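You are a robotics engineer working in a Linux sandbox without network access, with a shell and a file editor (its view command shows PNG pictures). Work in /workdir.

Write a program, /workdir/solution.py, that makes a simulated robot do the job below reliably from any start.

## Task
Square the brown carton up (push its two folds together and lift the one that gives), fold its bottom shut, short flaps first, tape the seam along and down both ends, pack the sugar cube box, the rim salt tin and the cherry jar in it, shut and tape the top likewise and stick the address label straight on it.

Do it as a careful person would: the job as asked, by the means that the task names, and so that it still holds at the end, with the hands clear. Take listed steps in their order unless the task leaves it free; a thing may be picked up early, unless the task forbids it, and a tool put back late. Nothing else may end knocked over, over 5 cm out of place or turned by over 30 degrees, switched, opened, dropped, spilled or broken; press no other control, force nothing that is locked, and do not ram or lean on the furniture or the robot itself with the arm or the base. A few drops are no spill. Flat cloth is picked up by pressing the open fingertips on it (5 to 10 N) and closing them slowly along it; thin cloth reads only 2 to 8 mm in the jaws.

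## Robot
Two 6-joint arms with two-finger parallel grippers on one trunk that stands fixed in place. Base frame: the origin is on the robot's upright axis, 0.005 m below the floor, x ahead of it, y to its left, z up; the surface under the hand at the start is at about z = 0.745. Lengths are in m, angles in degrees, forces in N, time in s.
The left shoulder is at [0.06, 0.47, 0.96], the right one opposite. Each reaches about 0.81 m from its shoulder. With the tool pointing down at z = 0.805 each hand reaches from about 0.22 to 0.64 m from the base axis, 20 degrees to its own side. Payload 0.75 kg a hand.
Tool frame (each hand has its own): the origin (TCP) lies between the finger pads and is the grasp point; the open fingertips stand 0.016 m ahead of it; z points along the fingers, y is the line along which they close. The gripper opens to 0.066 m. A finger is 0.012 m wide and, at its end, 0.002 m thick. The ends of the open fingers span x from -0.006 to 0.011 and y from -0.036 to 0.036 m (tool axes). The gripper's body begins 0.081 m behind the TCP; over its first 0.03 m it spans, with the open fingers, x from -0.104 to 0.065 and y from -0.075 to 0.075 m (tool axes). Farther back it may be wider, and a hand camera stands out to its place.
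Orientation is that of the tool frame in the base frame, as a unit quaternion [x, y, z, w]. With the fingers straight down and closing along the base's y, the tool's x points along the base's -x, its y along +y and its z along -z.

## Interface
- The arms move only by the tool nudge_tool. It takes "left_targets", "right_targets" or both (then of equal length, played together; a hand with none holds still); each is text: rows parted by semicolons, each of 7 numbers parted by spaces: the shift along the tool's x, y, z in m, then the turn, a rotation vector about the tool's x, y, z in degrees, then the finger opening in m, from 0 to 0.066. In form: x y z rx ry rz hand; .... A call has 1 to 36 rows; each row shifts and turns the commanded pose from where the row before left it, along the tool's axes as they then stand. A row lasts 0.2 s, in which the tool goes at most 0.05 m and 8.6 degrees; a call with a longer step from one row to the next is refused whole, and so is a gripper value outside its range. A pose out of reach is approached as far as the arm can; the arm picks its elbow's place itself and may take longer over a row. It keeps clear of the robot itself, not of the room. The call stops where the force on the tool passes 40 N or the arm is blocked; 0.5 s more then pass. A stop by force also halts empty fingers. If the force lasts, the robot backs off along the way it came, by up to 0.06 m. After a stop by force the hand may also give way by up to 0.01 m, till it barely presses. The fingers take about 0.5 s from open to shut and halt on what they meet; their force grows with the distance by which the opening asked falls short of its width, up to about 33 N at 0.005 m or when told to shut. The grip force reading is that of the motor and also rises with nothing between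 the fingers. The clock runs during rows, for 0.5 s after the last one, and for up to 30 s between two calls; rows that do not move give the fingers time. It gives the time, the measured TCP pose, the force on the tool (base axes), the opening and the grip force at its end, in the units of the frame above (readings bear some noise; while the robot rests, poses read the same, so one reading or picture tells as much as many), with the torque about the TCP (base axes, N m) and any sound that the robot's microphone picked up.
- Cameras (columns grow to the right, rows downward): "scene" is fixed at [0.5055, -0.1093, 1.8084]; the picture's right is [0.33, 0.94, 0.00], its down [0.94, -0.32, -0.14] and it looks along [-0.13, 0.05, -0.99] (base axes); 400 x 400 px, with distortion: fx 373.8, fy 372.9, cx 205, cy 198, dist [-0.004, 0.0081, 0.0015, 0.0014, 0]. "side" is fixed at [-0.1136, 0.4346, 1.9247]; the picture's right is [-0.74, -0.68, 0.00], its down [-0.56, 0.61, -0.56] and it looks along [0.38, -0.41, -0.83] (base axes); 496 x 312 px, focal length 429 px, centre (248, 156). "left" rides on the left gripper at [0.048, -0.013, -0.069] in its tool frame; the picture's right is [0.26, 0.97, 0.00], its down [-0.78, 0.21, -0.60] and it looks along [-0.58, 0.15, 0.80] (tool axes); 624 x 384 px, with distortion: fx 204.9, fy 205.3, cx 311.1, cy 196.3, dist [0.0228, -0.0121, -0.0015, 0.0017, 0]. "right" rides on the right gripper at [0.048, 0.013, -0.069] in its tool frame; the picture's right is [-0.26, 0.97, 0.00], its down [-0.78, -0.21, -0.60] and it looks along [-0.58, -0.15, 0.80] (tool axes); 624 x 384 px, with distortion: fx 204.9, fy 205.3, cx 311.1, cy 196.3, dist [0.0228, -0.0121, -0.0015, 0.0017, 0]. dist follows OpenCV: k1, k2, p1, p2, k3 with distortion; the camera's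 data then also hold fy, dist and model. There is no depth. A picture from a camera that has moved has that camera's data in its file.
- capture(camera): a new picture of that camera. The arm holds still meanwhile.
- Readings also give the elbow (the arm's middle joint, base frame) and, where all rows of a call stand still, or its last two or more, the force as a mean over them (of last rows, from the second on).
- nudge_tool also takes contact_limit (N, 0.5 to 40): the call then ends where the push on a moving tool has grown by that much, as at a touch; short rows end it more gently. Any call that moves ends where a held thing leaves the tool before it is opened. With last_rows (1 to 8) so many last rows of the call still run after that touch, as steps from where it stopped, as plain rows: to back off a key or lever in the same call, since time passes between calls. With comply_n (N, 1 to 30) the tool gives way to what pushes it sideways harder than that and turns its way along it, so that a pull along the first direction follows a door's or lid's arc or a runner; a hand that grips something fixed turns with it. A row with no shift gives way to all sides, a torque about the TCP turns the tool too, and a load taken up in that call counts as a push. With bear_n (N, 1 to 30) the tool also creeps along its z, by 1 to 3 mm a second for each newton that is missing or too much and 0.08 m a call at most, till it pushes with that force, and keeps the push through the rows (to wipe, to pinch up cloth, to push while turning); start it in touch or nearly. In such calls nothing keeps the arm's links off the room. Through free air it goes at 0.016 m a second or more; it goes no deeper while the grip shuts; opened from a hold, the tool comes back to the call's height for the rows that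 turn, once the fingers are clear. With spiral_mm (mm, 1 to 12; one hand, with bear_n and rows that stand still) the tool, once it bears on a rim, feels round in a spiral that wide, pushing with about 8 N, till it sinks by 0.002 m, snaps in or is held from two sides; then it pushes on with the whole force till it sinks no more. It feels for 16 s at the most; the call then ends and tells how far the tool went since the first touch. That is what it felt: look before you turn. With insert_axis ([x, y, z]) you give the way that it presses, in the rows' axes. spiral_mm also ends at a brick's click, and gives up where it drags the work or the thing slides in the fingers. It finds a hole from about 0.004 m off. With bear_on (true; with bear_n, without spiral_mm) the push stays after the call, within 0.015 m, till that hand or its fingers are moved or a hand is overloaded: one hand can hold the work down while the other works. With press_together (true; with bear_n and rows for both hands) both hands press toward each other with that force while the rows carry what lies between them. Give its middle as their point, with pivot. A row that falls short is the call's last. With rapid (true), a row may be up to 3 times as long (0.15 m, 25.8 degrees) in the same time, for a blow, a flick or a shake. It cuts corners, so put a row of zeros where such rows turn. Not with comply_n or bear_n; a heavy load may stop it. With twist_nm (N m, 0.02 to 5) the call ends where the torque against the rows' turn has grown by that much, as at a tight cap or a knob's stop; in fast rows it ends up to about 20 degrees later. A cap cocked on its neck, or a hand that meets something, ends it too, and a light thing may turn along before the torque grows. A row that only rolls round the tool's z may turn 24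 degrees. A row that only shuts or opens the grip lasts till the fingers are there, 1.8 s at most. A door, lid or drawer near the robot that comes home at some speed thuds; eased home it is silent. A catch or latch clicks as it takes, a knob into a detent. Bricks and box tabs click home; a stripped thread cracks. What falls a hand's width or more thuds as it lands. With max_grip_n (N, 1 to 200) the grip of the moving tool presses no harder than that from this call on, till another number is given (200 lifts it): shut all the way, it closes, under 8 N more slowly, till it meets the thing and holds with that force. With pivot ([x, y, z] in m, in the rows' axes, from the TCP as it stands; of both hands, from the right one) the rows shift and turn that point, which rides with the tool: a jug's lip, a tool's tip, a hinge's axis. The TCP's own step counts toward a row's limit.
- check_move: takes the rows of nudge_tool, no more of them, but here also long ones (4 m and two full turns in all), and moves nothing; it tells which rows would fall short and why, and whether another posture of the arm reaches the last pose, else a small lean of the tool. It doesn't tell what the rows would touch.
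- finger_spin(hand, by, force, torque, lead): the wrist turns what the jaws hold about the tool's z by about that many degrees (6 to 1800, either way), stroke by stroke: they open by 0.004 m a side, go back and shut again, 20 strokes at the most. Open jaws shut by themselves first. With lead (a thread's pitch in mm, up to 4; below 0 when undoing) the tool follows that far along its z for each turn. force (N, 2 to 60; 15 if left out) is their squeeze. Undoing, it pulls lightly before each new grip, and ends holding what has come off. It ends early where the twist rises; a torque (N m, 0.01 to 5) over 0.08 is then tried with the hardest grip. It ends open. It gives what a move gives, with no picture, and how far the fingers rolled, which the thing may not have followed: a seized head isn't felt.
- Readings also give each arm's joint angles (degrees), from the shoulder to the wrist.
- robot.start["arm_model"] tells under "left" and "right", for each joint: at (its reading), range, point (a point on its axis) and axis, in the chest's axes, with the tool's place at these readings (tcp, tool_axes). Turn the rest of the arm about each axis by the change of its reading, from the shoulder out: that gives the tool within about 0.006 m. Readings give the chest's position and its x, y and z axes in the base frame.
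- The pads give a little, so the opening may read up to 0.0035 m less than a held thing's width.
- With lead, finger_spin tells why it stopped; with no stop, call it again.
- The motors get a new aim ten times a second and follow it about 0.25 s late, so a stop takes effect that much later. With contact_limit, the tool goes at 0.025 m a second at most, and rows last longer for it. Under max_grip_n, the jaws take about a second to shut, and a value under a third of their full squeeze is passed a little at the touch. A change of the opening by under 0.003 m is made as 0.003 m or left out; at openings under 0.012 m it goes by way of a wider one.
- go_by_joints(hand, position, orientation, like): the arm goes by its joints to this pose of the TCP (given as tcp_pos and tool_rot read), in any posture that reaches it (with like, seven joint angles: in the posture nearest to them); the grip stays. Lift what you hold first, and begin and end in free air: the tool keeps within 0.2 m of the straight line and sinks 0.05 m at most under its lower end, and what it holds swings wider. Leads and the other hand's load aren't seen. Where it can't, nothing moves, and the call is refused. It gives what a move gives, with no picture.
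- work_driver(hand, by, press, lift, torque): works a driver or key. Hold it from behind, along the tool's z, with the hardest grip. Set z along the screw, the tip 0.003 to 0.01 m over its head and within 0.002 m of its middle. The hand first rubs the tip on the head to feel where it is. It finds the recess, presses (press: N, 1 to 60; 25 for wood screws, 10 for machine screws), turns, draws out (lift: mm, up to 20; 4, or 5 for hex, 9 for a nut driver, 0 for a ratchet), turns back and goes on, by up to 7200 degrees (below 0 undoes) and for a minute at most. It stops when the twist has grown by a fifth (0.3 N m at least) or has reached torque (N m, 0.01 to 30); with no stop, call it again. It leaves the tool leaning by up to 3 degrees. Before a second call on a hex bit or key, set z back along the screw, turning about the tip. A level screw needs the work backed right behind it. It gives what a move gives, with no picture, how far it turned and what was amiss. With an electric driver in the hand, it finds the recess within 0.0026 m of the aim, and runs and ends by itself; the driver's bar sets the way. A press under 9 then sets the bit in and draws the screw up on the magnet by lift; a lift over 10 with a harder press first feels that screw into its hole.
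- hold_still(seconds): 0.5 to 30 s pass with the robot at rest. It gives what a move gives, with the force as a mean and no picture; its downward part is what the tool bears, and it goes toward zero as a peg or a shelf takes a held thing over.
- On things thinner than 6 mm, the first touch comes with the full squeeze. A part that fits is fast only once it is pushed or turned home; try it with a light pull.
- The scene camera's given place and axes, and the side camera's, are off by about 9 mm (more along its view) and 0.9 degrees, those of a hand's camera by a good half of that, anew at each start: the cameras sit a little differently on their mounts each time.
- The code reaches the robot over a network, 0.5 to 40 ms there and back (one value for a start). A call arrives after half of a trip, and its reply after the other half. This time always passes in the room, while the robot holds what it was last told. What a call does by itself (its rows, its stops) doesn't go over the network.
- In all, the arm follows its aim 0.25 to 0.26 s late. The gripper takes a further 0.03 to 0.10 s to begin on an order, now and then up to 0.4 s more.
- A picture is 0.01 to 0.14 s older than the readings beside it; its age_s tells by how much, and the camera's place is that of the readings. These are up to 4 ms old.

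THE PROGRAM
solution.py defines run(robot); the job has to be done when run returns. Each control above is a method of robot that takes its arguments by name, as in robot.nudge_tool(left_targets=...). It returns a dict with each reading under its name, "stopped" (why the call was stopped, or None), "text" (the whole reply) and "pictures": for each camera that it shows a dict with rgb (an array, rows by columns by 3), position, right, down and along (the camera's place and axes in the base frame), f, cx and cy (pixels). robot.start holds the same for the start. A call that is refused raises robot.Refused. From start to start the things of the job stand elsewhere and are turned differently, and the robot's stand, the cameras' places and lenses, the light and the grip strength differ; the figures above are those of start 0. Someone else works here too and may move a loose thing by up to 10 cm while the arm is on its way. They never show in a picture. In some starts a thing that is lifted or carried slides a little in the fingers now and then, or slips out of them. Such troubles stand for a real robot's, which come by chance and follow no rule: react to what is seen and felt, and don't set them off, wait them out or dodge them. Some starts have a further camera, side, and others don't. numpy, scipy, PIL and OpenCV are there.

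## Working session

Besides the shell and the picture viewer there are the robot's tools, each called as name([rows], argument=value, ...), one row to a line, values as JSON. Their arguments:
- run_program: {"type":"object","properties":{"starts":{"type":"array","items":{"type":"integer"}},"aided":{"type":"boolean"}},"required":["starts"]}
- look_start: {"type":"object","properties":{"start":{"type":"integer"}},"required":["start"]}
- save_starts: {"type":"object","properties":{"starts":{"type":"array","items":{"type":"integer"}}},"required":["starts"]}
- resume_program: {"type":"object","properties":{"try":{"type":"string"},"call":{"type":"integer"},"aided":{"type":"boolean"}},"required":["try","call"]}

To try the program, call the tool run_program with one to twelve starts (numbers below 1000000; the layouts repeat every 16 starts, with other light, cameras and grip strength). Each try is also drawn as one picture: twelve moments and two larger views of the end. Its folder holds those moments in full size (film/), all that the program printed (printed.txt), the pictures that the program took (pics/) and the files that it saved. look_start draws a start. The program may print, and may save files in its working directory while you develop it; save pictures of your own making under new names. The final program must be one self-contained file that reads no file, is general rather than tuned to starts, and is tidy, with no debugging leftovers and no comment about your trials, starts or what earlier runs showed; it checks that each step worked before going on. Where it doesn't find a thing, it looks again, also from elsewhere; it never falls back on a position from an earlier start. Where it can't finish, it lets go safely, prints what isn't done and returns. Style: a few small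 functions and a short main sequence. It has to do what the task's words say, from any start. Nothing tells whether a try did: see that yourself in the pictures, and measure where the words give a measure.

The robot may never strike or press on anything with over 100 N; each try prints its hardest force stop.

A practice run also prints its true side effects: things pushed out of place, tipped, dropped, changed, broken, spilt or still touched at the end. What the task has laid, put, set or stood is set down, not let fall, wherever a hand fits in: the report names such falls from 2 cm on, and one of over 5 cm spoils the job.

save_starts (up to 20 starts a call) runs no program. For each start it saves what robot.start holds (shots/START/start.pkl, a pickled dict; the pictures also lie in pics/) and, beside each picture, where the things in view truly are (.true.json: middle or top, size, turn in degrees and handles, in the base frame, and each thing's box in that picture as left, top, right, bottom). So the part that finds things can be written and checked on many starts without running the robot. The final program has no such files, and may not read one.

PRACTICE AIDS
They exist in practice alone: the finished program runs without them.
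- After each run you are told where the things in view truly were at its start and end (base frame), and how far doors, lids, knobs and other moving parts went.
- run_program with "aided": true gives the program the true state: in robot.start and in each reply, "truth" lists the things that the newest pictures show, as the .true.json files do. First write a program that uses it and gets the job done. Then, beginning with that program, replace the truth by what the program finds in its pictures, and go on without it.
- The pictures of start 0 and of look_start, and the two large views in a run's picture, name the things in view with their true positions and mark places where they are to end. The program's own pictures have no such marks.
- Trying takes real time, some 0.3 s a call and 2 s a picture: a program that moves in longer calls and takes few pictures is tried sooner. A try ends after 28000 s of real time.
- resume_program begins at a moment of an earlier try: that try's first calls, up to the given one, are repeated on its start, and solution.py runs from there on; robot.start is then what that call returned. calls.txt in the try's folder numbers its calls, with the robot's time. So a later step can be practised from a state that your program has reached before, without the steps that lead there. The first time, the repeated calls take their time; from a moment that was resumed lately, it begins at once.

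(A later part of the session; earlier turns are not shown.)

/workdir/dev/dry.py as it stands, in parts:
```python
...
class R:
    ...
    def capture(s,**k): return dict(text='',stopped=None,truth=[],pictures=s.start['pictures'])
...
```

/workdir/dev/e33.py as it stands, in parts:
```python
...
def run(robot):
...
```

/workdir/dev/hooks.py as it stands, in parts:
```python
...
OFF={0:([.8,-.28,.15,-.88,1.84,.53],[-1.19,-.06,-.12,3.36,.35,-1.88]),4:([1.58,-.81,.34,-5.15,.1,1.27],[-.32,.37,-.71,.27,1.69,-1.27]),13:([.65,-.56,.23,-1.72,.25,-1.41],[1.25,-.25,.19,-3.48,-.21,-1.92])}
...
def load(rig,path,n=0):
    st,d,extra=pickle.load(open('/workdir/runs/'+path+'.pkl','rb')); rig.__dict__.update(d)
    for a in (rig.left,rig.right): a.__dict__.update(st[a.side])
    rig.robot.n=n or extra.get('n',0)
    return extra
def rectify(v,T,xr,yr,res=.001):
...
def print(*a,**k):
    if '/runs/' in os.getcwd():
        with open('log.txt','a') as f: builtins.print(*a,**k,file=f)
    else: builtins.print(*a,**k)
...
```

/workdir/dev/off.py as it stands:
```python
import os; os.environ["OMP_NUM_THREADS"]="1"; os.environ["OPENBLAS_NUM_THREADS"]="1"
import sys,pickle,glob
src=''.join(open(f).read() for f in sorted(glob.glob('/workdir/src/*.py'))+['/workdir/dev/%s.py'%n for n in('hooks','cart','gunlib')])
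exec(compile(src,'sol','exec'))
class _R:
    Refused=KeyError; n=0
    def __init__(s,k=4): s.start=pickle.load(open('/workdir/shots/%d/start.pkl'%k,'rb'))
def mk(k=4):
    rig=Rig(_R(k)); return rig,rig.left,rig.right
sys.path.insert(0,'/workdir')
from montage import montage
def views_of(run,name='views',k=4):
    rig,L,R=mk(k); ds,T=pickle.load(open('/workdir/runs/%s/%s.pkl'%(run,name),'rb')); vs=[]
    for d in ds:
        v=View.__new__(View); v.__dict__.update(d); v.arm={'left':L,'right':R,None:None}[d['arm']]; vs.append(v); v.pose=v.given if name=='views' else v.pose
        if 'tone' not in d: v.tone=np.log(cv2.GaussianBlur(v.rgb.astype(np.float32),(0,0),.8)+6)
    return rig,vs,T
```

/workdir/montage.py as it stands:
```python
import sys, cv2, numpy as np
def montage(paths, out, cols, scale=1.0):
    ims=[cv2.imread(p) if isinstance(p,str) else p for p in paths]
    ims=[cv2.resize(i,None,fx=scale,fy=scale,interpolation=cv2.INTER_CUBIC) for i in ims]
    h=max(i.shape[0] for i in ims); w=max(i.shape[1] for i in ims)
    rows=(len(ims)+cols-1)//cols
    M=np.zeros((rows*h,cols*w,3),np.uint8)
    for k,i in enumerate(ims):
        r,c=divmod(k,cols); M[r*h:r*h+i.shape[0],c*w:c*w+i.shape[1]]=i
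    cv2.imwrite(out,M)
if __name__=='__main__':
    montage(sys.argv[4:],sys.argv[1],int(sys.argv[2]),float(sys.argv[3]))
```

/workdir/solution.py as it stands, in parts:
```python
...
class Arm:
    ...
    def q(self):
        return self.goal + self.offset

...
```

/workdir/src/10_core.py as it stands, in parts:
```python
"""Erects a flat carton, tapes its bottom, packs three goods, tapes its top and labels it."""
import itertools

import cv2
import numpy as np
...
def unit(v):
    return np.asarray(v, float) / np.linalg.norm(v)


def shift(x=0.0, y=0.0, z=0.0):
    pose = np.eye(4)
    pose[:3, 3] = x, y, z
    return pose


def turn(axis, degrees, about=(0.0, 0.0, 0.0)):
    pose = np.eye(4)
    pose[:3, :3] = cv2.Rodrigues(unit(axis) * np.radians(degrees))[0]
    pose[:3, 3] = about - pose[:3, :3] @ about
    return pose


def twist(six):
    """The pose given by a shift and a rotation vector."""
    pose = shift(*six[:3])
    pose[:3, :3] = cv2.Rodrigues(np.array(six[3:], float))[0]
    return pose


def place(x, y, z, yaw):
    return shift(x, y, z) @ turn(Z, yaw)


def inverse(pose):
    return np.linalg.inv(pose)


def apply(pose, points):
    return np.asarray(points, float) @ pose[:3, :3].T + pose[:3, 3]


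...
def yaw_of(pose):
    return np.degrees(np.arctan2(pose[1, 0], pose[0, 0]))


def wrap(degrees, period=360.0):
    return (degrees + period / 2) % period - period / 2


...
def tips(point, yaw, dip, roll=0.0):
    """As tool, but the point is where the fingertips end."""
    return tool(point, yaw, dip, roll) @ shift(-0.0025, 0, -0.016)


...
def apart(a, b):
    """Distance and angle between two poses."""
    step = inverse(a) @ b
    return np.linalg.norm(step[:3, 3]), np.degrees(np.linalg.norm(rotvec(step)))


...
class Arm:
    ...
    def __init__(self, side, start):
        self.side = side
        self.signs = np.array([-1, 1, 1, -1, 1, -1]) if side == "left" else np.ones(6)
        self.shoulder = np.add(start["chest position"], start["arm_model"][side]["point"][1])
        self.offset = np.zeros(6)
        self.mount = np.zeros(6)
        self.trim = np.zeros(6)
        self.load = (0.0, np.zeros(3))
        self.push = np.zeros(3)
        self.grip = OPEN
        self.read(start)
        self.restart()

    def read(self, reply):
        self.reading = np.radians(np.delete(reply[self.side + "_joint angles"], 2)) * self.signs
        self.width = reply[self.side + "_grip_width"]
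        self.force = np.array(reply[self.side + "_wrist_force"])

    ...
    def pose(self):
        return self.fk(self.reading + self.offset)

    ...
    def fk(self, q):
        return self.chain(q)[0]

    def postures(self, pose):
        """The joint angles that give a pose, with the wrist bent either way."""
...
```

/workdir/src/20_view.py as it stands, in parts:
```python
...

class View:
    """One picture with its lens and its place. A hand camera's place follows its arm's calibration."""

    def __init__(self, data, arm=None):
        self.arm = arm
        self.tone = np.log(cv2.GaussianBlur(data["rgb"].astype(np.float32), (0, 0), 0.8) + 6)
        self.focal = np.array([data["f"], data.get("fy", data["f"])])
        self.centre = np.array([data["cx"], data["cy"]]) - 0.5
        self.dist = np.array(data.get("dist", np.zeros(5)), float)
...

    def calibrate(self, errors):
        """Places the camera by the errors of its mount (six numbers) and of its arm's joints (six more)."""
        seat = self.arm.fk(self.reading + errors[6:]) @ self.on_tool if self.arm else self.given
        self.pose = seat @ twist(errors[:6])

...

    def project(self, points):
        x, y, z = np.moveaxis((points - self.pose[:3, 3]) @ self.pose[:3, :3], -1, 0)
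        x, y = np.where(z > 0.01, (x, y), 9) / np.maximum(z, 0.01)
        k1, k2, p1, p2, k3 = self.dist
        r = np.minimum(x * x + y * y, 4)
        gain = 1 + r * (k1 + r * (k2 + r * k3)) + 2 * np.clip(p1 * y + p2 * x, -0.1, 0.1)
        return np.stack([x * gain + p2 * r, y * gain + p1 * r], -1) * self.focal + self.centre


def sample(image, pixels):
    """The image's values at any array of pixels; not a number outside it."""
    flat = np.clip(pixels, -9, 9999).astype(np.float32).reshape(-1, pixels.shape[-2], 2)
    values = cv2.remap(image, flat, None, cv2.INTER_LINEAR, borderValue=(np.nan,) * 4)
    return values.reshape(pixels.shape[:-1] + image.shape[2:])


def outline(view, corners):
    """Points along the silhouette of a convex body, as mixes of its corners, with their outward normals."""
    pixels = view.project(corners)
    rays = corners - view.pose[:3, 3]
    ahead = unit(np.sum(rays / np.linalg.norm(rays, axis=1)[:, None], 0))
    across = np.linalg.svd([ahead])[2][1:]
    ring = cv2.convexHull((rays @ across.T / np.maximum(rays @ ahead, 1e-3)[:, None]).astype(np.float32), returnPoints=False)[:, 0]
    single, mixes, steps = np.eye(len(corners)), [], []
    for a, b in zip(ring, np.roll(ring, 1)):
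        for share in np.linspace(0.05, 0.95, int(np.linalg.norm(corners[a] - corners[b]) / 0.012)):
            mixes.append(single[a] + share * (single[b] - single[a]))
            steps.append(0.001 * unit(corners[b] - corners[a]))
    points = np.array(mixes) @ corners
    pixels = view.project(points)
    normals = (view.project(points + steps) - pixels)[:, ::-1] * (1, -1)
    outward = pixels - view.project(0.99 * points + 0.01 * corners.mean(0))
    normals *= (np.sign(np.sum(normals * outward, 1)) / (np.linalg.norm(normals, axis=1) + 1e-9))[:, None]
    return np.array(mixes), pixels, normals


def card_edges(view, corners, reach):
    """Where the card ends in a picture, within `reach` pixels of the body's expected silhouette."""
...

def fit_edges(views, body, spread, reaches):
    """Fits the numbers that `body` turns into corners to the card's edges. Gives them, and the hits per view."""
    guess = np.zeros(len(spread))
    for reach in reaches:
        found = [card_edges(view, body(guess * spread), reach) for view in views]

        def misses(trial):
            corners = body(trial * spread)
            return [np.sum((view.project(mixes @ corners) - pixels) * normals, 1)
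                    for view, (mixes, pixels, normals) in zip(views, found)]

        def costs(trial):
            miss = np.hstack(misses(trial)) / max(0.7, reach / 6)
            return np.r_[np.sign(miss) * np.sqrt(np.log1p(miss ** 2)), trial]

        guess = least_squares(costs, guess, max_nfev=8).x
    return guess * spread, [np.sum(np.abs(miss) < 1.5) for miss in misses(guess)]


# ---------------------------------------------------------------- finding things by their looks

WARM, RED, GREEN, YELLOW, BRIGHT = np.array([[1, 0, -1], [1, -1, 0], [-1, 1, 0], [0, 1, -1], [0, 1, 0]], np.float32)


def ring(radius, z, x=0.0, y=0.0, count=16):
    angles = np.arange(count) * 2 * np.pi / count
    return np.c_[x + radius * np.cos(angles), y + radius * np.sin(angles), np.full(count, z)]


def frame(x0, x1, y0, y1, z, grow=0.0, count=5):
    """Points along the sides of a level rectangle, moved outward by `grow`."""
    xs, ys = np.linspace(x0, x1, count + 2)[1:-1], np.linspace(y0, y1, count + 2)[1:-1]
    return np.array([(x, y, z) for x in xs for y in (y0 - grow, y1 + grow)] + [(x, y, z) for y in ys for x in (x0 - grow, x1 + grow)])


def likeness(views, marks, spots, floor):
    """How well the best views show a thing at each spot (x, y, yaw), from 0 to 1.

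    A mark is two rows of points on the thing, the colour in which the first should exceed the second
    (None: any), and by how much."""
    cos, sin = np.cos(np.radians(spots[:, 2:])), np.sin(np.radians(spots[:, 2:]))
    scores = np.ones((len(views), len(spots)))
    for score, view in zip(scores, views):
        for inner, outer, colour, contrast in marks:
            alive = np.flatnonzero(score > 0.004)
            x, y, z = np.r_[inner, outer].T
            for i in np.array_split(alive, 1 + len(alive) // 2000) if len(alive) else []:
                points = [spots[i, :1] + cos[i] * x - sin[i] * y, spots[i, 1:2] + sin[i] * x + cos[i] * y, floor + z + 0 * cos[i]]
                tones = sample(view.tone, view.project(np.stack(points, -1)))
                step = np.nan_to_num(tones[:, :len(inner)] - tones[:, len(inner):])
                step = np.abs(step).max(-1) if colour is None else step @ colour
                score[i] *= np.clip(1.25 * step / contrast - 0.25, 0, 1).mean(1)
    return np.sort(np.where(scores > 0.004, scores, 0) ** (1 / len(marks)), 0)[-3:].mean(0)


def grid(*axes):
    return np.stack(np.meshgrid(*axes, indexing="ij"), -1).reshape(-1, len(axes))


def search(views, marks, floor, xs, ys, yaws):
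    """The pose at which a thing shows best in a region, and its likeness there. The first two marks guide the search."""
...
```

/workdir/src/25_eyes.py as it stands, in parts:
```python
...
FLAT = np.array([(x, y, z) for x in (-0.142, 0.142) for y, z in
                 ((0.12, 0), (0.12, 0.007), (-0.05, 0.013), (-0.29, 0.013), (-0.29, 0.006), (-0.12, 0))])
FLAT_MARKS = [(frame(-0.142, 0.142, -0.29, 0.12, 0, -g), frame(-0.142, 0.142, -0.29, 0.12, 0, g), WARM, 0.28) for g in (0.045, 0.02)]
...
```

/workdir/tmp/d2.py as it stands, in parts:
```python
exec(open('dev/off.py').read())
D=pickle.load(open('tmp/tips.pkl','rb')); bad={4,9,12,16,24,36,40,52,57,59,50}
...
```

```bash
cd /workdir && python3 - <<'E'
import re
s=open('src/20_view.py').read()
a=s.index('class View:'); b=s.index('    def project(')
s=s[:a]+'''class Camera:
    """A camera, its seat (on the tool, or in the room if it has no arm) and the tone in which it shows card."""

    def __init__(self, name, start, arm=None):
        data = start["pictures"][name]
        self.name, self.arm, self.card = name, arm, None
        self.focal = np.array([data["f"], data.get("fy", data["f"])])
        self.centre = np.array([data["cx"], data["cy"]]) - 0.5
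        self.dist = np.array(data.get("dist", np.zeros(5)), float)
        self.seat = shift(*data["position"])
        self.seat[:3, :3] = Rotation.from_matrix(np.column_stack([data["right"], data["down"], data["along"]])).as_matrix()
        if arm:
            self.seat = inverse(arm.pose) @ self.seat

    def look(self, robot):
        return View(self, robot.capture(camera=self.name)["pictures"][self.name]["rgb"])


class View:
    """One picture, as logarithms of its colours, and the place it was taken from."""

    def __init__(self, camera, rgb):
        self.camera = camera
        self.tone = np.log(cv2.GaussianBlur(rgb.astype(np.float32), (0, 0), 0.8) + 6)
        self.reading = camera.arm and camera.arm.reading
        self.settle()

    def settle(self):
        """Places the view by what is now known about its camera and arm."""
        arm = self.camera.arm
        self.pose = arm.fk(self.reading + arm.offset) @ self.camera.seat if arm else self.camera.seat

    @cached_property
    def card(self):
        """How much each pixel looks like card; what looks like the robot stays unknown."""
        relative = self.tone - self.camera.card
        card = np.clip(1 + (relative[..., 0] - relative[..., 2]) / 0.36, -0.1, 1.1)
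        dark = ((relative[..., 0] < -0.55) & (card < 0.45)).astype(np.uint8)
        card[cv2.dilate(cv2.erode(dark, np.ones((5, 5))), np.ones((9, 9))) > 0] = np.nan
        return card

'''+s[b:]
s=s.replace('= self.dist\n        r =','= self.camera.dist\n        r =').replace('* self.focal + self.centre','* self.camera.focal + self.camera.centre')
s=s.replace('def fit_edges(views, body, spread, reaches):','def fit_edges(views, body, spread, reaches, further=list):').replace('np.sqrt(np.log1p(miss ** 2)), trial]','np.sqrt(np.log1p(miss ** 2)), trial, further()]')
s=s.replace('''    pixels = view.project(corners)
    rays''','''    rays''')
open('src/20_view.py','w').write(s)
s=open('src/10_core.py').read()
s=s.replace('import itertools\n','import itertools\nfrom functools import cached_property\n').replace("        self.mount = np.zeros(6)\n","").replace('shift(-0.0025, 0, -0.016)','shift(z=-0.016)')
open('src/10_core.py','w').write(s)
s=open('src/25_eyes.py').read()
a=s.index('def calibrate(')
s=s[:a].rstrip()+'''
FINGER_CORNERS = np.array([(0.0067, -0.0339, 0.016), (0.0067, 0.0339, 0.016)])


def finger_corners(views):
    """The pixels at which a hand's camera shows the far corners of its open fingertips."""
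    view = views[0]
    brightest = np.exp(np.max([view.tone[..., 0] for view in views], 0))
    hand = view.pose @ inverse(view.camera.seat)
    corners = []
    for corner in FINGER_CORNERS:
        expected, beyond = view.project(apply(hand, [corner, corner * (1.07, 0.99, 1.06)]))
        pixels = (expected + grid(np.arange(-36, 37), np.arange(-36, 37))).astype(int)
        values = brightest[pixels[:, 1], pixels[:, 0]]
        dark = pixels[values < np.percentile(values, [1, 80]) @ (0.6, 0.4)]
        ahead = dark @ unit(beyond - expected)
        corners.append(dark[ahead > ahead.max() - 1].mean(0))
    return np.array(corners)


def calibrate(views, rough):
    """Learns the errors of all cameras and joints from the flat carton's outline. Gives its exact place."""
    albums = {view.camera: [other for other in views if other.camera is view.camera] for view in views}
    inside = apply(rough, grid(np.linspace(-0.11, 0.11, 12), np.linspace(-0.25, 0.08, 16), [0]))
    for camera, album in albums.items():
        tones = np.vstack([sample(view.tone, view.project(inside)) for view in album])
        camera.card = np.median(tones[tones @ WARM > 0.38], 0)
    seats = {camera: camera.seat for camera in albums}
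    fingers = {album[0]: finger_corners(album) for camera, album in albums.items() if camera.arm}

    def body(numbers):
        for camera, errors in zip(albums, numbers[4:].reshape(-1, 12)):
            camera.seat = seats[camera] @ twist(errors[:6])
            if camera.arm:
                camera.arm.offset = errors[6:]
        for view in views:
            view.settle()
        return apply(rough @ place(*numbers[:4]), FLAT)

    def finger_misses():
        return 3 * np.ravel([view.project(apply(view.pose @ inverse(view.camera.seat), FINGER_CORNERS)) - pixels
                             for view, pixels in fingers.items()])

    on_arm = (0.008, 0.008, 0.012, 0.012, 0.012, 0.012, 0.02, 0.012, 0.012, 0.06, 0.03, 0.03)
    fixed = (0.008, 0.008, 0.015, 0.02, 0.02, 0.02, 0, 0, 0, 0, 0, 0)
    spread = np.hstack([(0.1, 0.1, 0.005, 20)] + [on_arm if camera.arm else fixed for camera in albums])
    numbers, hits = fit_edges(views, body, spread, (36, 24, 14, 8, 5, 4), finger_misses)
    body(numbers)
    return rough @ place(*numbers[:4]), hits, numbers
'''
open('src/25_eyes.py','w').write(s)
s=open('dev/off.py').read()
a=s.index('def views_of')
s=s[:a]+'''def views_of(run,name='views'):
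    k=int(run.split('start')[1]); rig,L,R=mk(k); ds,T=pickle.load(open('/workdir/runs/%s/%s.pkl'%(run,name),'rb')); vs=[]
    cams={n:Camera(n or 'scene',rig.robot.start,a) for n,a in (('left',L),('right',R),(None,None))}
    for d in ds:
        v=View(cams[d['arm']],d['rgb']); v.rgb=d['rgb']; v.reading=d.get('reading'); v.settle(); vs.append(v)
    return rig,vs,T
'''
open('dev/off.py','w').write(s)
E
cat > tmp/c.py <<'E'
exec(open('dev/off.py').read())
for s in (4,5,6,9):
    rig,vs,T=views_of('056_start%d'%s); t=time.time()
    rough, score = search(vs, FLAT_MARKS, 0.74, np.arange(0.18, 0.6, 0.02), np.arange(-0.36, 0.04, 0.02), np.arange(-40, 41, 8))
    C,hits,n=calibrate(vs,rough); c=T['brown carton']
    print(s,'%.1fs'%(time.time()-t),'fine',((C[:3,3]-c['centre']+[0,0,.0018])*1e3).round(1),'%.1f'%(yaw_of(C)-90-c['yaw']),np.array(hits))
    for e in n[4:].reshape(-1,12): print('   ',(e[:3]*1e3).round(1),np.degrees(e[3:6]).round(2),np.degrees(e[6:]).round(2))
    print('   rms',np.array([np.median(np.abs(np.sum((v.project(m@apply(C,FLAT))-p)*nn,1))) for v in vs for m,p,nn in [card_edges(v,apply(C,FLAT),5)]]).round(1))
print(OFF[4])
E
python3 tmp/c.py
```

```text
4 4.2s fine [ 0.5 -5.4 -3.3] -0.7 [ 72   0  64  10 100  21  81  91  49  92  17  80  71  70  90  72  63 114]
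    [ 0.2 -1.9  4.4] [0.37 0.52 0.05] [ 1.42 -0.48 -0.06 -5.03  0.05  1.69]
    [-1.7  0.   1.3] [-0.32 -0.67  0.29] [-1.03  0.25 -0.19  0.4   1.51 -1.8 ]
    [  4.6 -11.6   7.7] [0.78 0.43 0.12] [0. 0. 0. 0. 0. 0.]
   rms [0.5 nan 1.  2.5 0.  1.  0.5 1.  0.5 0.  0.5 0.5 0.5 0.5 0.5 0.5 0.5 0. ]
5 4.1s fine [ 6.1 -0.2  0.5] 0.7 [ 55  37  63  36 106  17  77  95  80  85  19  59  71  95  87  98  68 113]
    [-0.4 -1.5 -8.4] [ 0.13 -0.07 -0.42] [ 0.55 -0.39  0.25 -0.1   0.37  2.33]
    [  6.5  -0.9 -10.8] [ 0.39 -0.41 -0.16] [-0.48 -0.47 -0.06  1.18 -0.68  4.19]
    [  1.5   1.8 -12.3] [-0.49  0.34  0.09] [0. 0. 0. 0. 0. 0.]
   rms [0.  0.5 0.5 1.  0.  0.5 0.5 0.5 0.5 0.  0.  0.5 0.5 0.5 0.5 0.5 0.5 0. ]
6 4.2s fine [-1.8  0.3 -5. ] 0.9 [31  0 44 14 74 23 43 64 45 60  8 43 74 58 61 56 47 83]
    [ 1.6  2.2 -0.1] [ 0.05 -0.19 -0.46] [ 0.59  0.41 -0.03 -0.64  0.75  0.62]
    [ 1.1 -0.5 -0.4] [0.54 0.02 0.12] [-1.28  0.58 -0.29  2.93  0.65 -4.15]
    [  3.1   4.7 -18.2] [-0.33  0.35  0.57] [0. 0. 0. 0. 0. 0.]
   rms [0.5 nan 0.5 1.  0.  0.5 0.5 0.5 0.5 0.5 1.  1.  0.5 0.5 0.5 0.  0.5 0.5]
9 4.7s fine [ 0.2 -2.2 -1.9] 0.5 [24 12 20 16 52 14 52 48 33 66 14 49 57 56 45 57 19 52]
    [-0.4  6.8  4.2] [ 0.03  0.42 -0.62] [-1.19  0.15  0.06  4.1  -0.7  -4.96]
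    [ 1.8 -1.6  5.8] [0.65 0.05 0.3 ] [-0.52 -0.45  0.55  0.54 -0.77 -0.49]
    [ -1.1   6.4 -10.8] [ 0.76 -0.18  0.14] [0. 0. 0. 0. 0. 0.]
   rms [0.  0.5 0.5 0.  0.  0.5 0.5 0.  0.5 0.5 0.5 0.5 0.5 0.  0.5 0.5 0.5 0. ]
([1.58, -0.81, 0.34, -5.15, 0.1, 1.27], [-0.32, 0.37, -0.71, 0.27, 1.69, -1.27])
numpy/_core/fromnumeric.py:3860: RuntimeWarning: Mean of empty slice.
  return _methods._mean(a, axis=axis, dtype=dtype,
numpy/_core/_methods.py:144: RuntimeWarning: invalid value encountered in scalar divide
  ret = ret.dtype.type(ret / rcount)
```

```bash
cd /workdir && cat > tmp/c2.py <<'E'
exec(open('dev/off.py').read())
for s in (4,5,6,9):
    rig,vs,T=views_of('056_start%d'%s); t=time.time()
    rough, score = search(vs, FLAT_MARKS, 0.74, np.arange(0.18, 0.6, 0.02), np.arange(-0.36, 0.04, 0.02), np.arange(-40, 41, 8))
    C,hits,n=calibrate(vs,rough); c=T['brown carton']; pickle.dump((C,[v.pose for v in vs]),open('tmp/cal%d.pkl'%s,'wb'))
    if s!=4: continue
    Ct=place(*c['centre'],c['yaw']+90)@shift(z=-.0018); print(c)
    for a,o,ps in ((rig.left,OFF[4][0],[([0,.13,0],-90,80,0),([0,.05,.15],-60,10,0),([-.1,.3,.02],0,90,0),([0,0,.12],-70,40,0),([.1,.25,.07],-20,20,90)]),(rig.right,OFF[4][1],[([0,-.3,0],90,55,0),([0,-.15,.15],120,10,180),([0,0,.02],-40,90,0),([0,-.45,.02],10,56,180),([-.1,.15,.02],0,90,0)])):
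        for p in ps:
            P=tips(*p); q=a.postures(C@P)
            if not q: continue
            E=inverse(Ct)@a.fk(q[0]-a.offset+np.radians(o)); print(a.side,p,((E-P)[:3,3]*1e3).round(1),'%.1f'%apart(E,P)[1])
E
python3 tmp/c2.py
```

```text
{'name': 'brown carton', 'centre': [0.401, -0.137, 0.744], 'size': [0.24, 0.111, 0.004], 'yaw': -88.0, 'tilt': 0, 'foot_top_z': [0.742, 0.746], 'n': 37}
left ([0, 0.13, 0], -90, 80, 0) [ 2.3 -3.7 -2. ] 0.2
left ([0, 0.05, 0.15], -60, 10, 0) [ 2.2 -3.  -2.6] 0.6
left ([-0.1, 0.3, 0.02], 0, 90, 0) [ 3.5 -2.  -2.4] 0.1
left ([0, 0, 0.12], -70, 40, 0) [ 1.4 -3.4 -2.4] 0.5
left ([0.1, 0.25, 0.07], -20, 20, 90) [ 3.7 -3.8 -2.2] 0.5
right ([0, -0.3, 0], 90, 55, 0) [-1.  -1.8 -2.8] 0.3
right ([0, -0.15, 0.15], 120, 10, 180) [-2.2 -1.4 -2.9] 0.3
right ([0, 0, 0.02], -40, 90, 0) [-1.6  0.4 -2.1] 0.5
right ([0, -0.45, 0.02], 10, 56, 180) [-0.3 -2.4 -2.1] 0.5
right ([-0.1, 0.15, 0.02], 0, 90, 0) [-2.4  0.6 -2. ] 0.5
```

```bash
cd /workdir && cat >> dev/off.py <<'E'
def cal(s):
    rig,vs,T=views_of('056_start%d'%s); C,P=pickle.load(open('/workdir/tmp/cal%d.pkl'%s,'rb'))
    for v,p in zip(vs,P): v.pose=p
    return rig,vs,T,C
def cropat(v,p,r,size=120,pts=None):
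    u=v.project(np.array([p]))[0]; k=r*v.camera.focal[0]/np.linalg.norm(p-v.pose[:3,3])*(1+.5*np.sum(((u-v.camera.centre)/v.camera.focal)**2)); s=size/2/k
    M=np.array([[s,0,size/2-s*u[0]],[0,s,size/2-s*u[1]]]); im=cv2.warpAffine(v.rgb[...,::-1].copy(),M,(size,size),flags=cv2.INTER_CUBIC)
    if pts is not None:
        for q in v.project(pts): cv2.circle(im,tuple((M@np.r_[q,1]).round().clip(-999,999).astype(int)),1,(255,0,0),-1)
    return im
E
cat > tmp/d.py <<'E'
exec(open('dev/off.py').read())
rig,vs,T,C=cal(6); ims=[]
for k,t in T.items():
    if 'carton' not in k: print(k,{a:b for a,b in t.items() if a not in('name','n')})
for n,r in (('sugar',.07),('tin',.05),('jar',.055),('address',.13),('gun',.19)):
  for s in (6,9):
    rig,vs,T,C=cal(s)
    t=[t for k,t in T.items() if n in k][0]; p=np.array(t['centre']); ok=[]
    for v in vs:
        tone=sample(v.tone,v.project(p+ring(r*.9,0)))
        ok.append(np.mean(tone[:,0]>4.3)-.3*np.linalg.norm(p-v.pose[:3,3]))
    ims+=[cropat(vs[i],p,r) for i in list(np.argsort(ok)[-4:])+[4]]
montage(ims,'tmp/m.png',10)
E
python3 tmp/d.py
```

```text
sugar cube box {'centre': [0.272, 0.153, 0.761], 'size': [0.09, 0.05, 0.034], 'yaw': -134.0, 'tilt': 0, 'foot_top_z': [0.744, 0.778]}
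rim salt tin {'centre': [0.368, 0.335, 0.761], 'size': [0.054, 0.054, 0.034], 'yaw': 2.0, 'tilt': 0, 'foot_top_z': [0.744, 0.778]}
cherry jar {'centre': [0.362, 0.087, 0.774], 'size': [0.05, 0.048, 0.06], 'yaw': 25.0, 'tilt': 0, 'foot_top_z': [0.744, 0.804]}
address label {'centre': [0.496, 0.126, 0.82], 'size': [0.076, 0.114, 0.0], 'yaw': -114.0, 'tilt': 0, 'foot_top_z': [0.819, 0.82]}
label feeder {'centre': [0.519, 0.116, 0.782], 'size': [0.12, 0.118, 0.075], 'yaw': -114.0, 'tilt': 0, 'foot_top_z': [0.744, 0.819]}
leaflet {'centre': [0.622, -0.214, 0.877], 'size': [0.42, 0.193, 0.265], 'yaw': -96.0, 'tilt': 0, 'foot_top_z': [0.744, 1.01]}
red tape gun {'centre': [0.304, -0.581, 0.773], 'size': [0.307, 0.125, 0.058], 'yaw': 19.0, 'tilt': 0, 'foot_top_z': [0.744, 0.802], 'handles': [[0.221, -0.628, 0.773]]}
```

View /workdir/tmp/m.png

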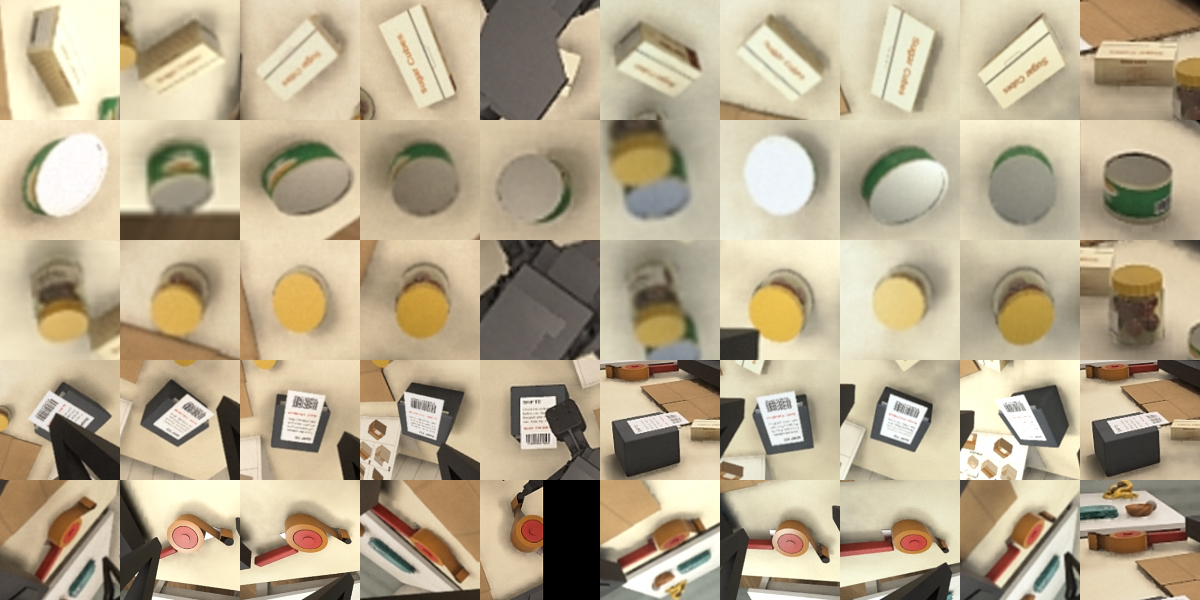

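```bash
cd /workdir && cat > tmp/d.py <<'E'
exec(open('dev/off.py').read())
import json
S={}
for s in range(16):
    for f in glob.glob(f'/workdir/shots/{s}/pics/*.true.json'):
        for t in json.load(open(f))['things']:
            if 'carton' not in t['name']: S.setdefault(t['name'],set()).add(tuple(t['size']))
print(S)
rig,vs,T,C=cal(6); ims=[]
def P(n,z,dy=0): t=T[n]; return place(*t['centre'][:2],C[2,3]+z,t['yaw']+dy)
def best(p,r,k=1): return [vs[i] for i in np.argsort([np.mean(sample(v.tone,v.project(p+ring(r*.9,0)))[:,0]>4.3)-.3*np.linalg.norm(p-v.pose[:3,3]) for v in vs])[-k:]]
A=P('sugar cube box',.034); ims.append(rectify(best(A[:3,3],.07)[0],A,(-.06,.06),(-.045,.045),.0003))
A=P('red tape gun',.054); ims.append(rectify(best(A[:3,3],.19,3)[0],A,(-.17,.17),(-.1275,.1275),.00085))
A=P('leaflet',0,90)@shift(-.0965,0,0)@turn(Y,-54)@turn(Z,-90); ims.append(rectify(best(P('leaflet',.13)[:3,3],.2,1)[0],A,(-.24,.24),(-.02,.34),.0012))
montage(ims,'tmp/m.png',3)
E
python3 tmp/d.py
```

```text
{'sugar cube box': {(0.09, 0.05, 0.034)}, 'rim salt tin': {(0.054, 0.054, 0.034)}, 'cherry jar': {(0.05, 0.048, 0.06)}, 'address label': {(0.076, 0.114, 0.0)}, 'label feeder': {(0.12, 0.118, 0.075)}, 'red tape gun': {(0.307, 0.125, 0.058)}, 'leaflet': {(0.42, 0.193, 0.265)}}
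```

View /workdir/tmp/m.png

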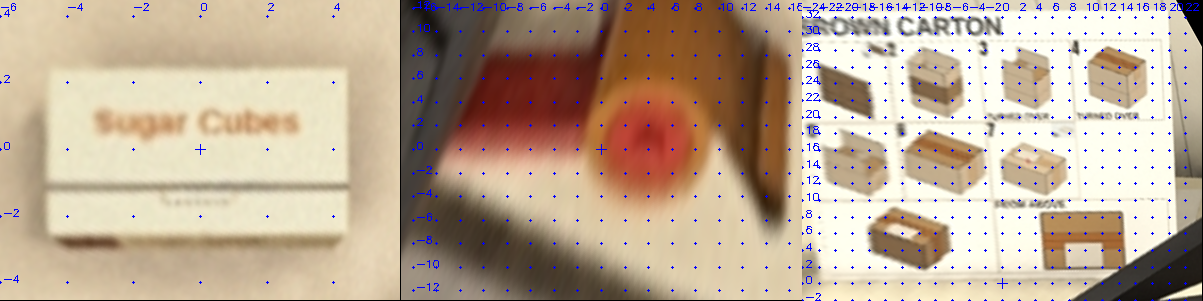

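```bash
cd /workdir && cat > tmp/d.py <<'E'
exec(open('dev/off.py').read())
ims=[]
def P(n,z,dy=0): t=T[n]; return place(*t['centre'][:2],C[2,3]+z,t['yaw']+dy)
def best(p,r,k=1): return [vs[i] for i in np.argsort([np.mean(sample(v.tone,v.project(p+ring(r*.9,0)))[:,0]>4.3)-.3*np.linalg.norm(p-v.pose[:3,3]) for v in vs])[-k:]]
rig,vs,T,C=cal(9)
A=P('leaflet',0,90)@shift(-.0965,0,0)@turn(Y,-62)@turn(Z,-90); ims.append(rectify(vs[10],A,(-.24,.24),(-.02,.34),.0012))
A=P('red tape gun',.054); ims.append(rectify(vs[3],A,(-.17,.17),(-.1275,.1275),.00085))
A=P('address label',.0755,90); ims.append(rectify(best(A[:3,3],.1,3)[0],A,(-.10,.14),(-.09,.09),.0006))
montage(ims,'tmp/m.png',3)
E
python3 tmp/d.py
```

```text
(no output)
```

View /workdir/tmp/m.png

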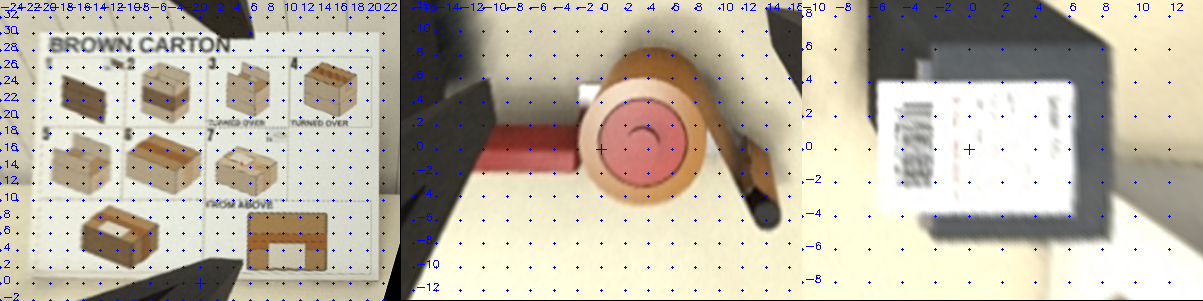

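```bash
cd /workdir && python3 - <<'E'
s=open('src/20_view.py').read()
a=s.index('# ---------------------------------------------------------------- finding things')
s=s[:a]+'''# ---------------------------------------------------------------- finding things by their looks

WARM, RED, GREEN, YELLOW, BRIGHT = np.array([[1, 0, -1], [1, -1, 0], [-1, 1, 0], [0, 1, -1], [0, 1, 0]], np.float32)


def grid(*axes):
    return np.stack(np.meshgrid(*axes, indexing="ij"), -1).reshape(-1, len(axes))


def ring(radius, z, x=0.0, y=0.0, count=16):
    angles = np.arange(count) * 2 * np.pi / count
    return np.c_[x + radius * np.cos(angles), y + radius * np.sin(angles), np.full(count, z)]


def line(x0, x1, y, z, count=8):
    return np.linspace((x0, y, z), (x1, y, z), count)


def border(x0, x1, y0, y1, z, gap):
    """Points just inside the sides of a level rectangle, and points just outside them."""
    xs, ys = np.linspace(x0, x1, 7)[1:-1], np.linspace(y0, y1, 7)[1:-1]
    return [np.array([(x, y, z) for x in xs for y in (y0 - out, y1 + out)] + [(x, y, z) for y in ys for x in (x0 - out, x1 + out)])
            for out in (-gap, gap)]


def likeness(views, marks, spots, floor):
    """How well the best views show a thing at each spot (x, y, yaw), from 0 to 1.

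    A mark is two rows of points on the thing, the colour in which the first should exceed the second
    (None: any), and by how much."""
    cos, sin = np.cos(np.radians(spots[:, 2:])), np.sin(np.radians(spots[:, 2:]))
    scores = np.ones((len(views), len(spots)))
    for score, view in zip(scores, views):
        alive = np.arange(len(spots))
        for inner, outer, colour, contrast in marks:
            x, y, z = np.r_[inner, outer].T
            for i in np.array_split(alive, 1 + len(alive) // 2000) if len(alive) else []:
                points = [spots[i, :1] + cos[i] * x - sin[i] * y, spots[i, 1:2] + sin[i] * x + cos[i] * y, floor + z + 0 * cos[i]]
                tones = sample(view.tone, view.project(np.stack(points, -1)))
                step = np.nan_to_num(tones[:, :len(inner)] - tones[:, len(inner):])
                step = np.abs(step).max(-1) if colour is None else step @ colour
                score[i] *= np.tanh(np.maximum(1.25 * step / contrast - 0.25, 0)).mean(1)
            alive = np.flatnonzero(score)
    return np.sort(scores ** (1 / len(marks)), 0)[-3:].mean(0)


def search(views, marks, floor, xs, ys, yaws):
    """The pose at which a thing shows best in a region, and its likeness there. The first two marks guide the search."""
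    spots = grid(xs, ys, yaws)
    rough = likeness(views, marks[:2], spots, floor)
    pitch = np.array([axis[1] - axis[0] if len(axis) > 1 else 0 for axis in (xs, ys, yaws)])
    around = np.unique(grid(*[np.linspace(-1, 1, 7)] * 3) * pitch, axis=0)
    found = []
    for _ in range(8):
        spot = spots[np.argmax(rough)]
        rough[np.all(np.abs(spots - spot) <= 2.1 * pitch, 1)] = 0
        for scale in (1.2, 0.8, 0.5, 0.3, 0.15):
            scores = likeness(views, marks, spot + scale * around, floor)
            spot = spot + scale * around[scores >= 0.995 * scores.max()].mean(0)
        found.append((scores.max(), *spot))
    score, x, y, yaw = max(found)
    return place(x, y, floor, yaw), score
'''
open('src/20_view.py','w').write(s)
s=open('src/25_eyes.py').read()
import re
s=re.sub(r'FLAT_MARKS = .*\n','',s)
open('src/25_eyes.py','w').write(s)
open('src/22_things.py','w').write('''

class Thing:
    """Something that stands on the table: its looks, the boxes that hold it, and its place once that is known."""

    def __init__(self, name, marks, boxes, pitch, yaws=(0,)):
        self.name, self.marks, self.boxes, self.pitch, self.yaws = name, marks, np.array(boxes), pitch, np.array(yaws)
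        self.pose = None

    def spot(self, views, floor, x, y, reach):
        """Looks for the thing within some reach of (x, y). False if the views do not show it there."""
        steps = np.arange(-reach, reach + self.pitch, self.pitch)
        pose, score = search(views, self.marks, floor, x + steps, y + steps, self.yaws)
        self.score = score
        if score > 0.25:
            self.pose = pose
        return score > 0.25


def known_things():
    drawings = [(u, v, 0) for v, row in ((0.225, (-0.14, -0.043, 0.055, 0.153)), (0.135, (-0.143, -0.045, 0.055)), (0.062, (-0.085, 0.103)))
                for u in row]
    board = shift(-0.0965) @ turn(Y, -62) @ turn(Z, -90)
    text, handle = line(-0.027, 0.027, 0.0085, 0.034), line(-0.145, -0.04, -0.019, 0.045)
    return {
        "flat": Thing("flat carton", [(*border(-0.142, 0.142, -0.29, 0.12, 0, gap), WARM, 0.25) for gap in (0.045, 0.02)],
                      [[(-0.142, -0.29, 0), (0.142, 0.12, 0.013)]], 0.02, range(-48, 49, 8)),
        "sugar": Thing("sugar cube box",
                       [(text, text + 0.011 * Y, RED, 0.12), (text, text - 0.011 * Y, RED, 0.12),
                        (line(-0.04, 0.04, -0.005, 0.034), line(-0.04, 0.04, -0.0105, 0.034), BRIGHT, 0.15),
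                        (*border(-0.045, 0.045, -0.025, 0.025, 0.034, 0.003), None, 0.15)],
                       [[(-0.045, -0.025, 0), (0.045, 0.025, 0.034)]], 0.007, range(0, 360, 15)),
        "tin": Thing("rim salt tin",
                     [(ring(0.027, 0.017), ring(0.045, 0), GREEN, 0.25), (ring(0.027, 0.017), ring(0.008, 0.034), GREEN, 0.25),
                      (ring(0.024, 0.034), ring(0.03, 0.034), None, 0.25)],
                     [[(-0.027, -0.027, 0), (0.027, 0.027, 0.034)]], 0.008),
        "jar": Thing("cherry jar",
                     [(ring(0.008, 0.06), ring(0.042, 0.06), YELLOW, 0.5), (ring(0.016, 0.06), ring(0.034, 0.055), YELLOW, 0.5),
                      (ring(0.0205, 0.06), ring(0.0275, 0.056), YELLOW, 0.5)],
                     [[(-0.025, -0.025, 0), (0.025, 0.025, 0.06)]], 0.008),
        "feeder": Thing("label feeder",
                        [(grid([-0.005, 0.02, 0.04], [-0.027, 0.027], [0.075]), grid([-0.005, 0.02, 0.04], [-0.049, 0.049], [0.075]), BRIGHT, 0.8),
                         (grid([0.04], [-0.027, 0, 0.027], [0.075]), grid([0.071], [-0.045, 0, 0.045], [0.075]), BRIGHT, 0.8),
                         (*border(-0.057, 0.057, -0.038, 0.038, 0.075, 0.003), BRIGHT, 0.7)],
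                        [[(-0.033, -0.06, 0), (0.085, 0.06, 0.075)], [(-0.057, -0.038, 0.07), (0, 0.038, 0.075)]], 0.01, range(-90, 91, 10)),
        "gun": Thing("tape gun",
                     [(ring(0.018, 0.054, 0.033, 0.008), ring(0.075, 0.054, 0.033, 0.008), RED, 0.35),
                      (np.r_[handle, handle], np.r_[handle - 0.035 * Y, handle + 0.035 * Y], RED, 0.35),
                      (ring(0.033, 0.054, 0.033, 0.008), ring(0.042, 0.054, 0.033, 0.008), RED - YELLOW, 0.5),
                      (np.r_[handle - 0.007 * Y, handle + 0.007 * Y], np.r_[handle - 0.015 * Y, handle + 0.015 * Y], None, 0.4)],
                     [[(-0.154, -0.03, 0), (-0.02, -0.008, 0.045)], [(-0.022, -0.047, 0), (0.088, 0.063, 0.058)],
                      [(0.07, -0.063, 0), (0.154, 0.01, 0.058)]], 0.015, range(-90, 91, 8)),
        "leaflet": Thing("leaflet", [(apply(board, drawings), apply(board @ shift(*off), drawings), WARM, 0.3)
                                     for off in ((-0.045, 0.04), (0.045, -0.045), (0.05, 0.03), (-0.05, -0.035))],
                         [[(-0.0965 + 0.0235 * i, -0.21, 0), (0.0965, 0.21, 0.0442 * (i + 1))] for i in range(6)], 0.02, range(-40, 41, 8))}
''')
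E
cat > tmp/s.py <<'E'
exec(open('dev/off.py').read())
N={'sugar':('sugar cube box',0,.42,.15,.3),'tin':('rim salt tin',0,.42,.15,.3),'jar':('cherry jar',0,.42,.15,.3),'feeder':('address label',90,.5,.15,.3),'gun':('red tape gun',0,.45,-.58,.35),'leaflet':('leaflet',90,.7,-.25,.25)}
for s in (4,5,6,9):
    rig,vs,T,C=cal(s); th=known_things()
    for k,(n,dy,*reg) in N.items():
        t=time.time(); th[k].spot(vs,C[2,3],*reg); P=th[k].pose
        print(s,k,'%.1fs %.2f'%(time.time()-t,th[k].score),*([] if P is None else [((P[:2,3]-T[n]['centre'][:2])*1e3).round(),'%.1f'%wrap(yaw_of(P)-T[n]['yaw']-dy)]))
E
python3 tmp/s.py
```

```text
4 sugar 5.4s 0.81 [ 4. -2.] -0.1
4 tin 0.6s 0.43 [ 3. -4.] -123.0
4 jar 0.6s 0.77 [ 2. -3.] -159.0
4 feeder 2.3s 0.81 [ 6. -3.] -0.9
4 gun 3.5s 0.90 [-1. -7.] -1.2
4 leaflet 1.4s 0.78 [  8. -17.] -1.0
5 sugar 5.5s 0.90 [2. 3.] 0.8
5 tin 0.5s 0.56 [ 4. -1.] -88.0
5 jar 0.5s 0.81 [0. 4.] 63.0
5 feeder 1.7s 0.73 [6. 6.] 1.1
5 gun 3.4s 0.80 [11.  1.] -2.0
5 leaflet 1.1s 0.83 [15. -3.] 0.5
6 sugar 4.6s 0.84 [0. 2.] 0.1
6 tin 0.5s 0.37 [-1. -3.] -2.0
6 jar 0.5s 0.82 [0. 2.] -25.0
6 feeder 2.1s 0.80 [1. 2.] 0.6
6 gun 3.8s 0.75 [ 0. -3.] -0.4
6 leaflet 1.5s 0.82 [13. -6.] 4.0
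9 sugar 5.0s 0.67 [ 289. -187.] -100.9
9 tin 0.5s 0.44 [9. 4.] -69.0
9 jar 0.5s 0.81 [3. 4.] -45.0
9 feeder 2.0s 0.78 [5. 3.] -0.1
9 gun 3.4s 0.72 [ 4. -1.] -2.0
9 leaflet 1.4s 0.84 [11. -9.] 0.7
```

```bash
cd /workdir && python3 - <<'E'
s=open('src/20_view.py').read()
a=s.index('    spots = grid(xs, ys, yaws)')
s=s[:a]+'''    spots = grid(xs, ys, yaws)
    scores = likeness(views, marks[:2], spots, floor)
    around = grid(*[(axis[1] - axis[0]) * np.array([-1, 0, 1]) if len(axis) > 1 else [0] for axis in (xs, ys, yaws)])
    for keep, scale in ((400, 0.33), (40, 0.33), (20, 0.2), (10, 0.12), (5, 0.07), (3, 0.04)):
        spots = (spots[np.argsort(scores)[-keep:], None] + scale * around).reshape(-1, 3)
        scores = likeness(views, marks, spots, floor)
    x, y, yaw = spots[np.argmax(scores)]
    return place(x, y, floor, yaw), scores.max()
'''
open('src/20_view.py','w').write(s)
E
python3 tmp/s.py | awk '{printf "%s | ", $0; if (NR%3==0) print ""}'; cat tmp/lay.py; python3 -c "
import pickle; d=pickle.load(open('dev/lay.pkl','rb')); print(type(d), d[4])"
```

```text
4 sugar 5.4s 0.81 [ 4. -2.] -0.3 | 4 tin 0.6s 0.43 [ 3. -4.] -123.0 | 4 jar 0.7s 0.77 [ 2. -3.] -159.0 | 
4 feeder 2.1s 0.81 [ 6. -3.] -1.1 | 4 gun 4.0s 0.90 [-1. -7.] -1.2 | 4 leaflet 1.4s 0.78 [  8. -18.] -1.1 | 
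5 sugar 5.2s 0.90 [2. 3.] 0.8 | 5 tin 0.7s 0.56 [ 2. -6.] -88.0 | 5 jar 0.6s 0.81 [1. 4.] 63.0 | 
5 feeder 1.8s 0.73 [6. 6.] 1.5 | 5 gun 3.2s 0.80 [10.  1.] -2.1 | 5 leaflet 1.3s 0.83 [16. -3.] 0.6 | 
6 sugar 5.0s 0.84 [0. 2.] 0.3 | 6 tin 0.6s 0.37 [-1. -4.] -2.0 | 6 jar 0.7s 0.82 [0. 2.] -25.0 | 
6 feeder 2.2s 0.80 [1. 2.] 0.6 | 6 gun 3.6s 0.75 [ 0. -3.] -0.6 | 6 leaflet 1.3s 0.82 [13. -5.] 4.0 | 
9 sugar 5.1s 0.86 [3. 3.] -0.2 | 9 tin 0.5s 0.44 [9. 4.] -69.0 | 9 jar 0.5s 0.81 [3. 4.] -45.0 | 
9 feeder 2.1s 0.78 [5. 3.] -0.1 | 9 gun 3.2s 0.72 [ 4. -1.] -2.3 | 9 leaflet 1.4s 0.84 [10. -9.] 0.4 | 
import json,glob,numpy as np,cv2,pickle
LAY={}
for k in range(16):
    T={}
    for f in glob.glob('/workdir/shots/%d/pics/000_*.true.json'%k):
        d=json.load(open(f))
        for t in (d if isinstance(d,list) else d['things']): T[t['name']]=t
    LAY[k]=T
    print(k,*['%s %s %d |'%(n.split()[-1],T[n]['centre'][:2],T[n]['yaw']) for n in ('brown carton','sugar cube box','rim salt tin','cherry jar','label feeder','red tape gun','leaflet') if n in T])
print(LAY[2].get('leaflet'))
pickle.dump(LAY,open('/workdir/dev/lay.pkl','wb'))
<class 'dict'> {'brown carton': {'name': 'brown carton', 'centre': [0.401, -0.137, 0.744], 'size': [0.24, 0.111, 0.004], 'yaw': -88.0, 'tilt': 0, 'foot_top_z': [0.742, 0.746], 'box': [205, 87, 210, 146]}, 'sugar cube box': {'name': 'sugar cube box', 'centre': [0.337, 0.19, 0.759], 'size': [0.09, 0.05, 0.034], 'yaw': 132.0, 'tilt': 0, 'foot_top_z': [0.742, 0.776], 'box': [300, 95, 364, 152]}, 'brown carton inside': {'name': 'brown carton inside', 'top': [0.352, -0.139, 0.831], 'size': [0.228, 0.158], 'yaw': -88.0}, 'rim salt tin': {'name': 'rim salt tin', 'centre': [0.296, 0.061, 0.759], 'size': [0.054, 0.054, 0.034], 'yaw': 123.0, 'tilt': 0, 'foot_top_z':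 [0.742, 0.776], 'box': [234, 48, 278, 93]}, 'cherry jar': {'name': 'cherry jar', 'centre': [0.429, 0.044, 0.772], 'size': [0.05, 0.048, 0.06], 'yaw': 159.0, 'tilt': 0, 'foot_top_z': [0.742, 0.802], 'box': [225, 136, 254, 174]}, 'address label': {'name': 'address label', 'centre': [0.541, 0.134, 0.817], 'size': [0.076, 0.114, 0.0], 'yaw': -113.0, 'tilt': 0, 'foot_top_z': [0.817, 0.818], 'box': [239, 199, 305, 255]}, 'brown carton left bottom flap': {'name': 'brown carton left bottom flap', 'centre': [0.305, -0.105, 0.751], 'handles': [[0.271, -0.133, 0.752]], 'moves': 'turns', 'axis': [0.03, -1.0, 0.03], 'pivot': [0.349, -0.103, 0.751], 'now': 0.0, 'shut_open': [90.0, 0.0], 'box': [72, -15, 205, 91]}, 'brown carton front bottom flap': {'name': 'brown carton front bottom flap', 'centre': [0.302, -0.14, 0.744], 'handles': [[0.267, -0.102, 0.744]], 'moves': 'turns', 'axis': [-0.03, 1.0, 0.0], 'pivot': [0.346, -0.139, 0.744], 'now': 0.0, 'shut_open': [90.0, 0.0], 'box': [69, -19, 206, 88]}, 'brown carton left wall': {'name': 'brown carton left wall', 'centre': [0.4, -0.102, 0.751], 'moves': 'turns', 'axis': [-1.0, -0.03, 0.0], 'pivot': [0.403, -0.187, 0.752], 'now': 2.0, 'shut_open': [90.0, 0.0], 'box': [90, 61, 209, 148]}, 'brown carton back bottom flap': {'name': 'brown carton back bottom flap', 'centre': [0.307, -0.31, 0.754], 'handles': [[0.274, -0.35, 0.754]], 'moves': 'turns', 'axis': [0.03, -1.0, 0.0], 'pivot': [0.351, -0.309, 0.754], 'now': 0.0, 'shut_open': [90.0, 0.0], 'box': [-26, -28, 93, 70]}, 'brown carton back wall': {'name': 'brown carton back wall', 'centre': [0.406, -0.307, 0.754], 'moves': 'turns', 'axis': [-1.0, -0.03, 0.0], 'pivot': [0.41, -0.427, 0.752], 'now': 178.0, 'shut_open': [90.0, 0.0], 'box': [-34, 20, 111, 137]}, 'brown carton left top flap': {'name':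 'brown carton left top flap', 'centre': [0.495, -0.099, 0.751], 'handles': [[0.53, -0.098, 0.751]], 'moves': 'turns', 'axis': [-0.03, 1.0, -0.03], 'pivot': [0.452, -0.1, 0.751], 'now': 0.0, 'shut_open': [90.0, 0.0], 'box': [110, 130, 189, 157]}, 'label feeder': {'name': 'label feeder', 'centre': [0.565, 0.123, 0.78], 'size': [0.12, 0.118, 0.075], 'yaw': -113.0, 'tilt': 0, 'foot_top_z': [0.742, 0.817], 'box': [224, 186, 305, 265]}, 'brown carton front top flap': {'name': 'brown carton front top flap', 'centre': [0.5, -0.134, 0.744], 'handles': [[0.535, -0.133, 0.744]], 'moves': 'turns', 'axis': [0.03, -1.0, 0.0], 'pivot': [0.457, -0.135, 0.744], 'now': 0.0, 'shut_open': [90.0, 0.0], 'box': [109, 133, 116, 157]}, 'brown carton back top flap': {'name': 'brown carton back top flap', 'centre': [0.505, -0.304, 0.754], 'handles': [[0.54, -0.303, 0.754]], 'moves': 'turns', 'axis': [-0.03, 1.0, 0.0], 'pivot': [0.462, -0.305, 0.754], 'now': 0.0, 'shut_open': [90.0, 0.0], 'box': [-24, 98, 114, 164]}}
```

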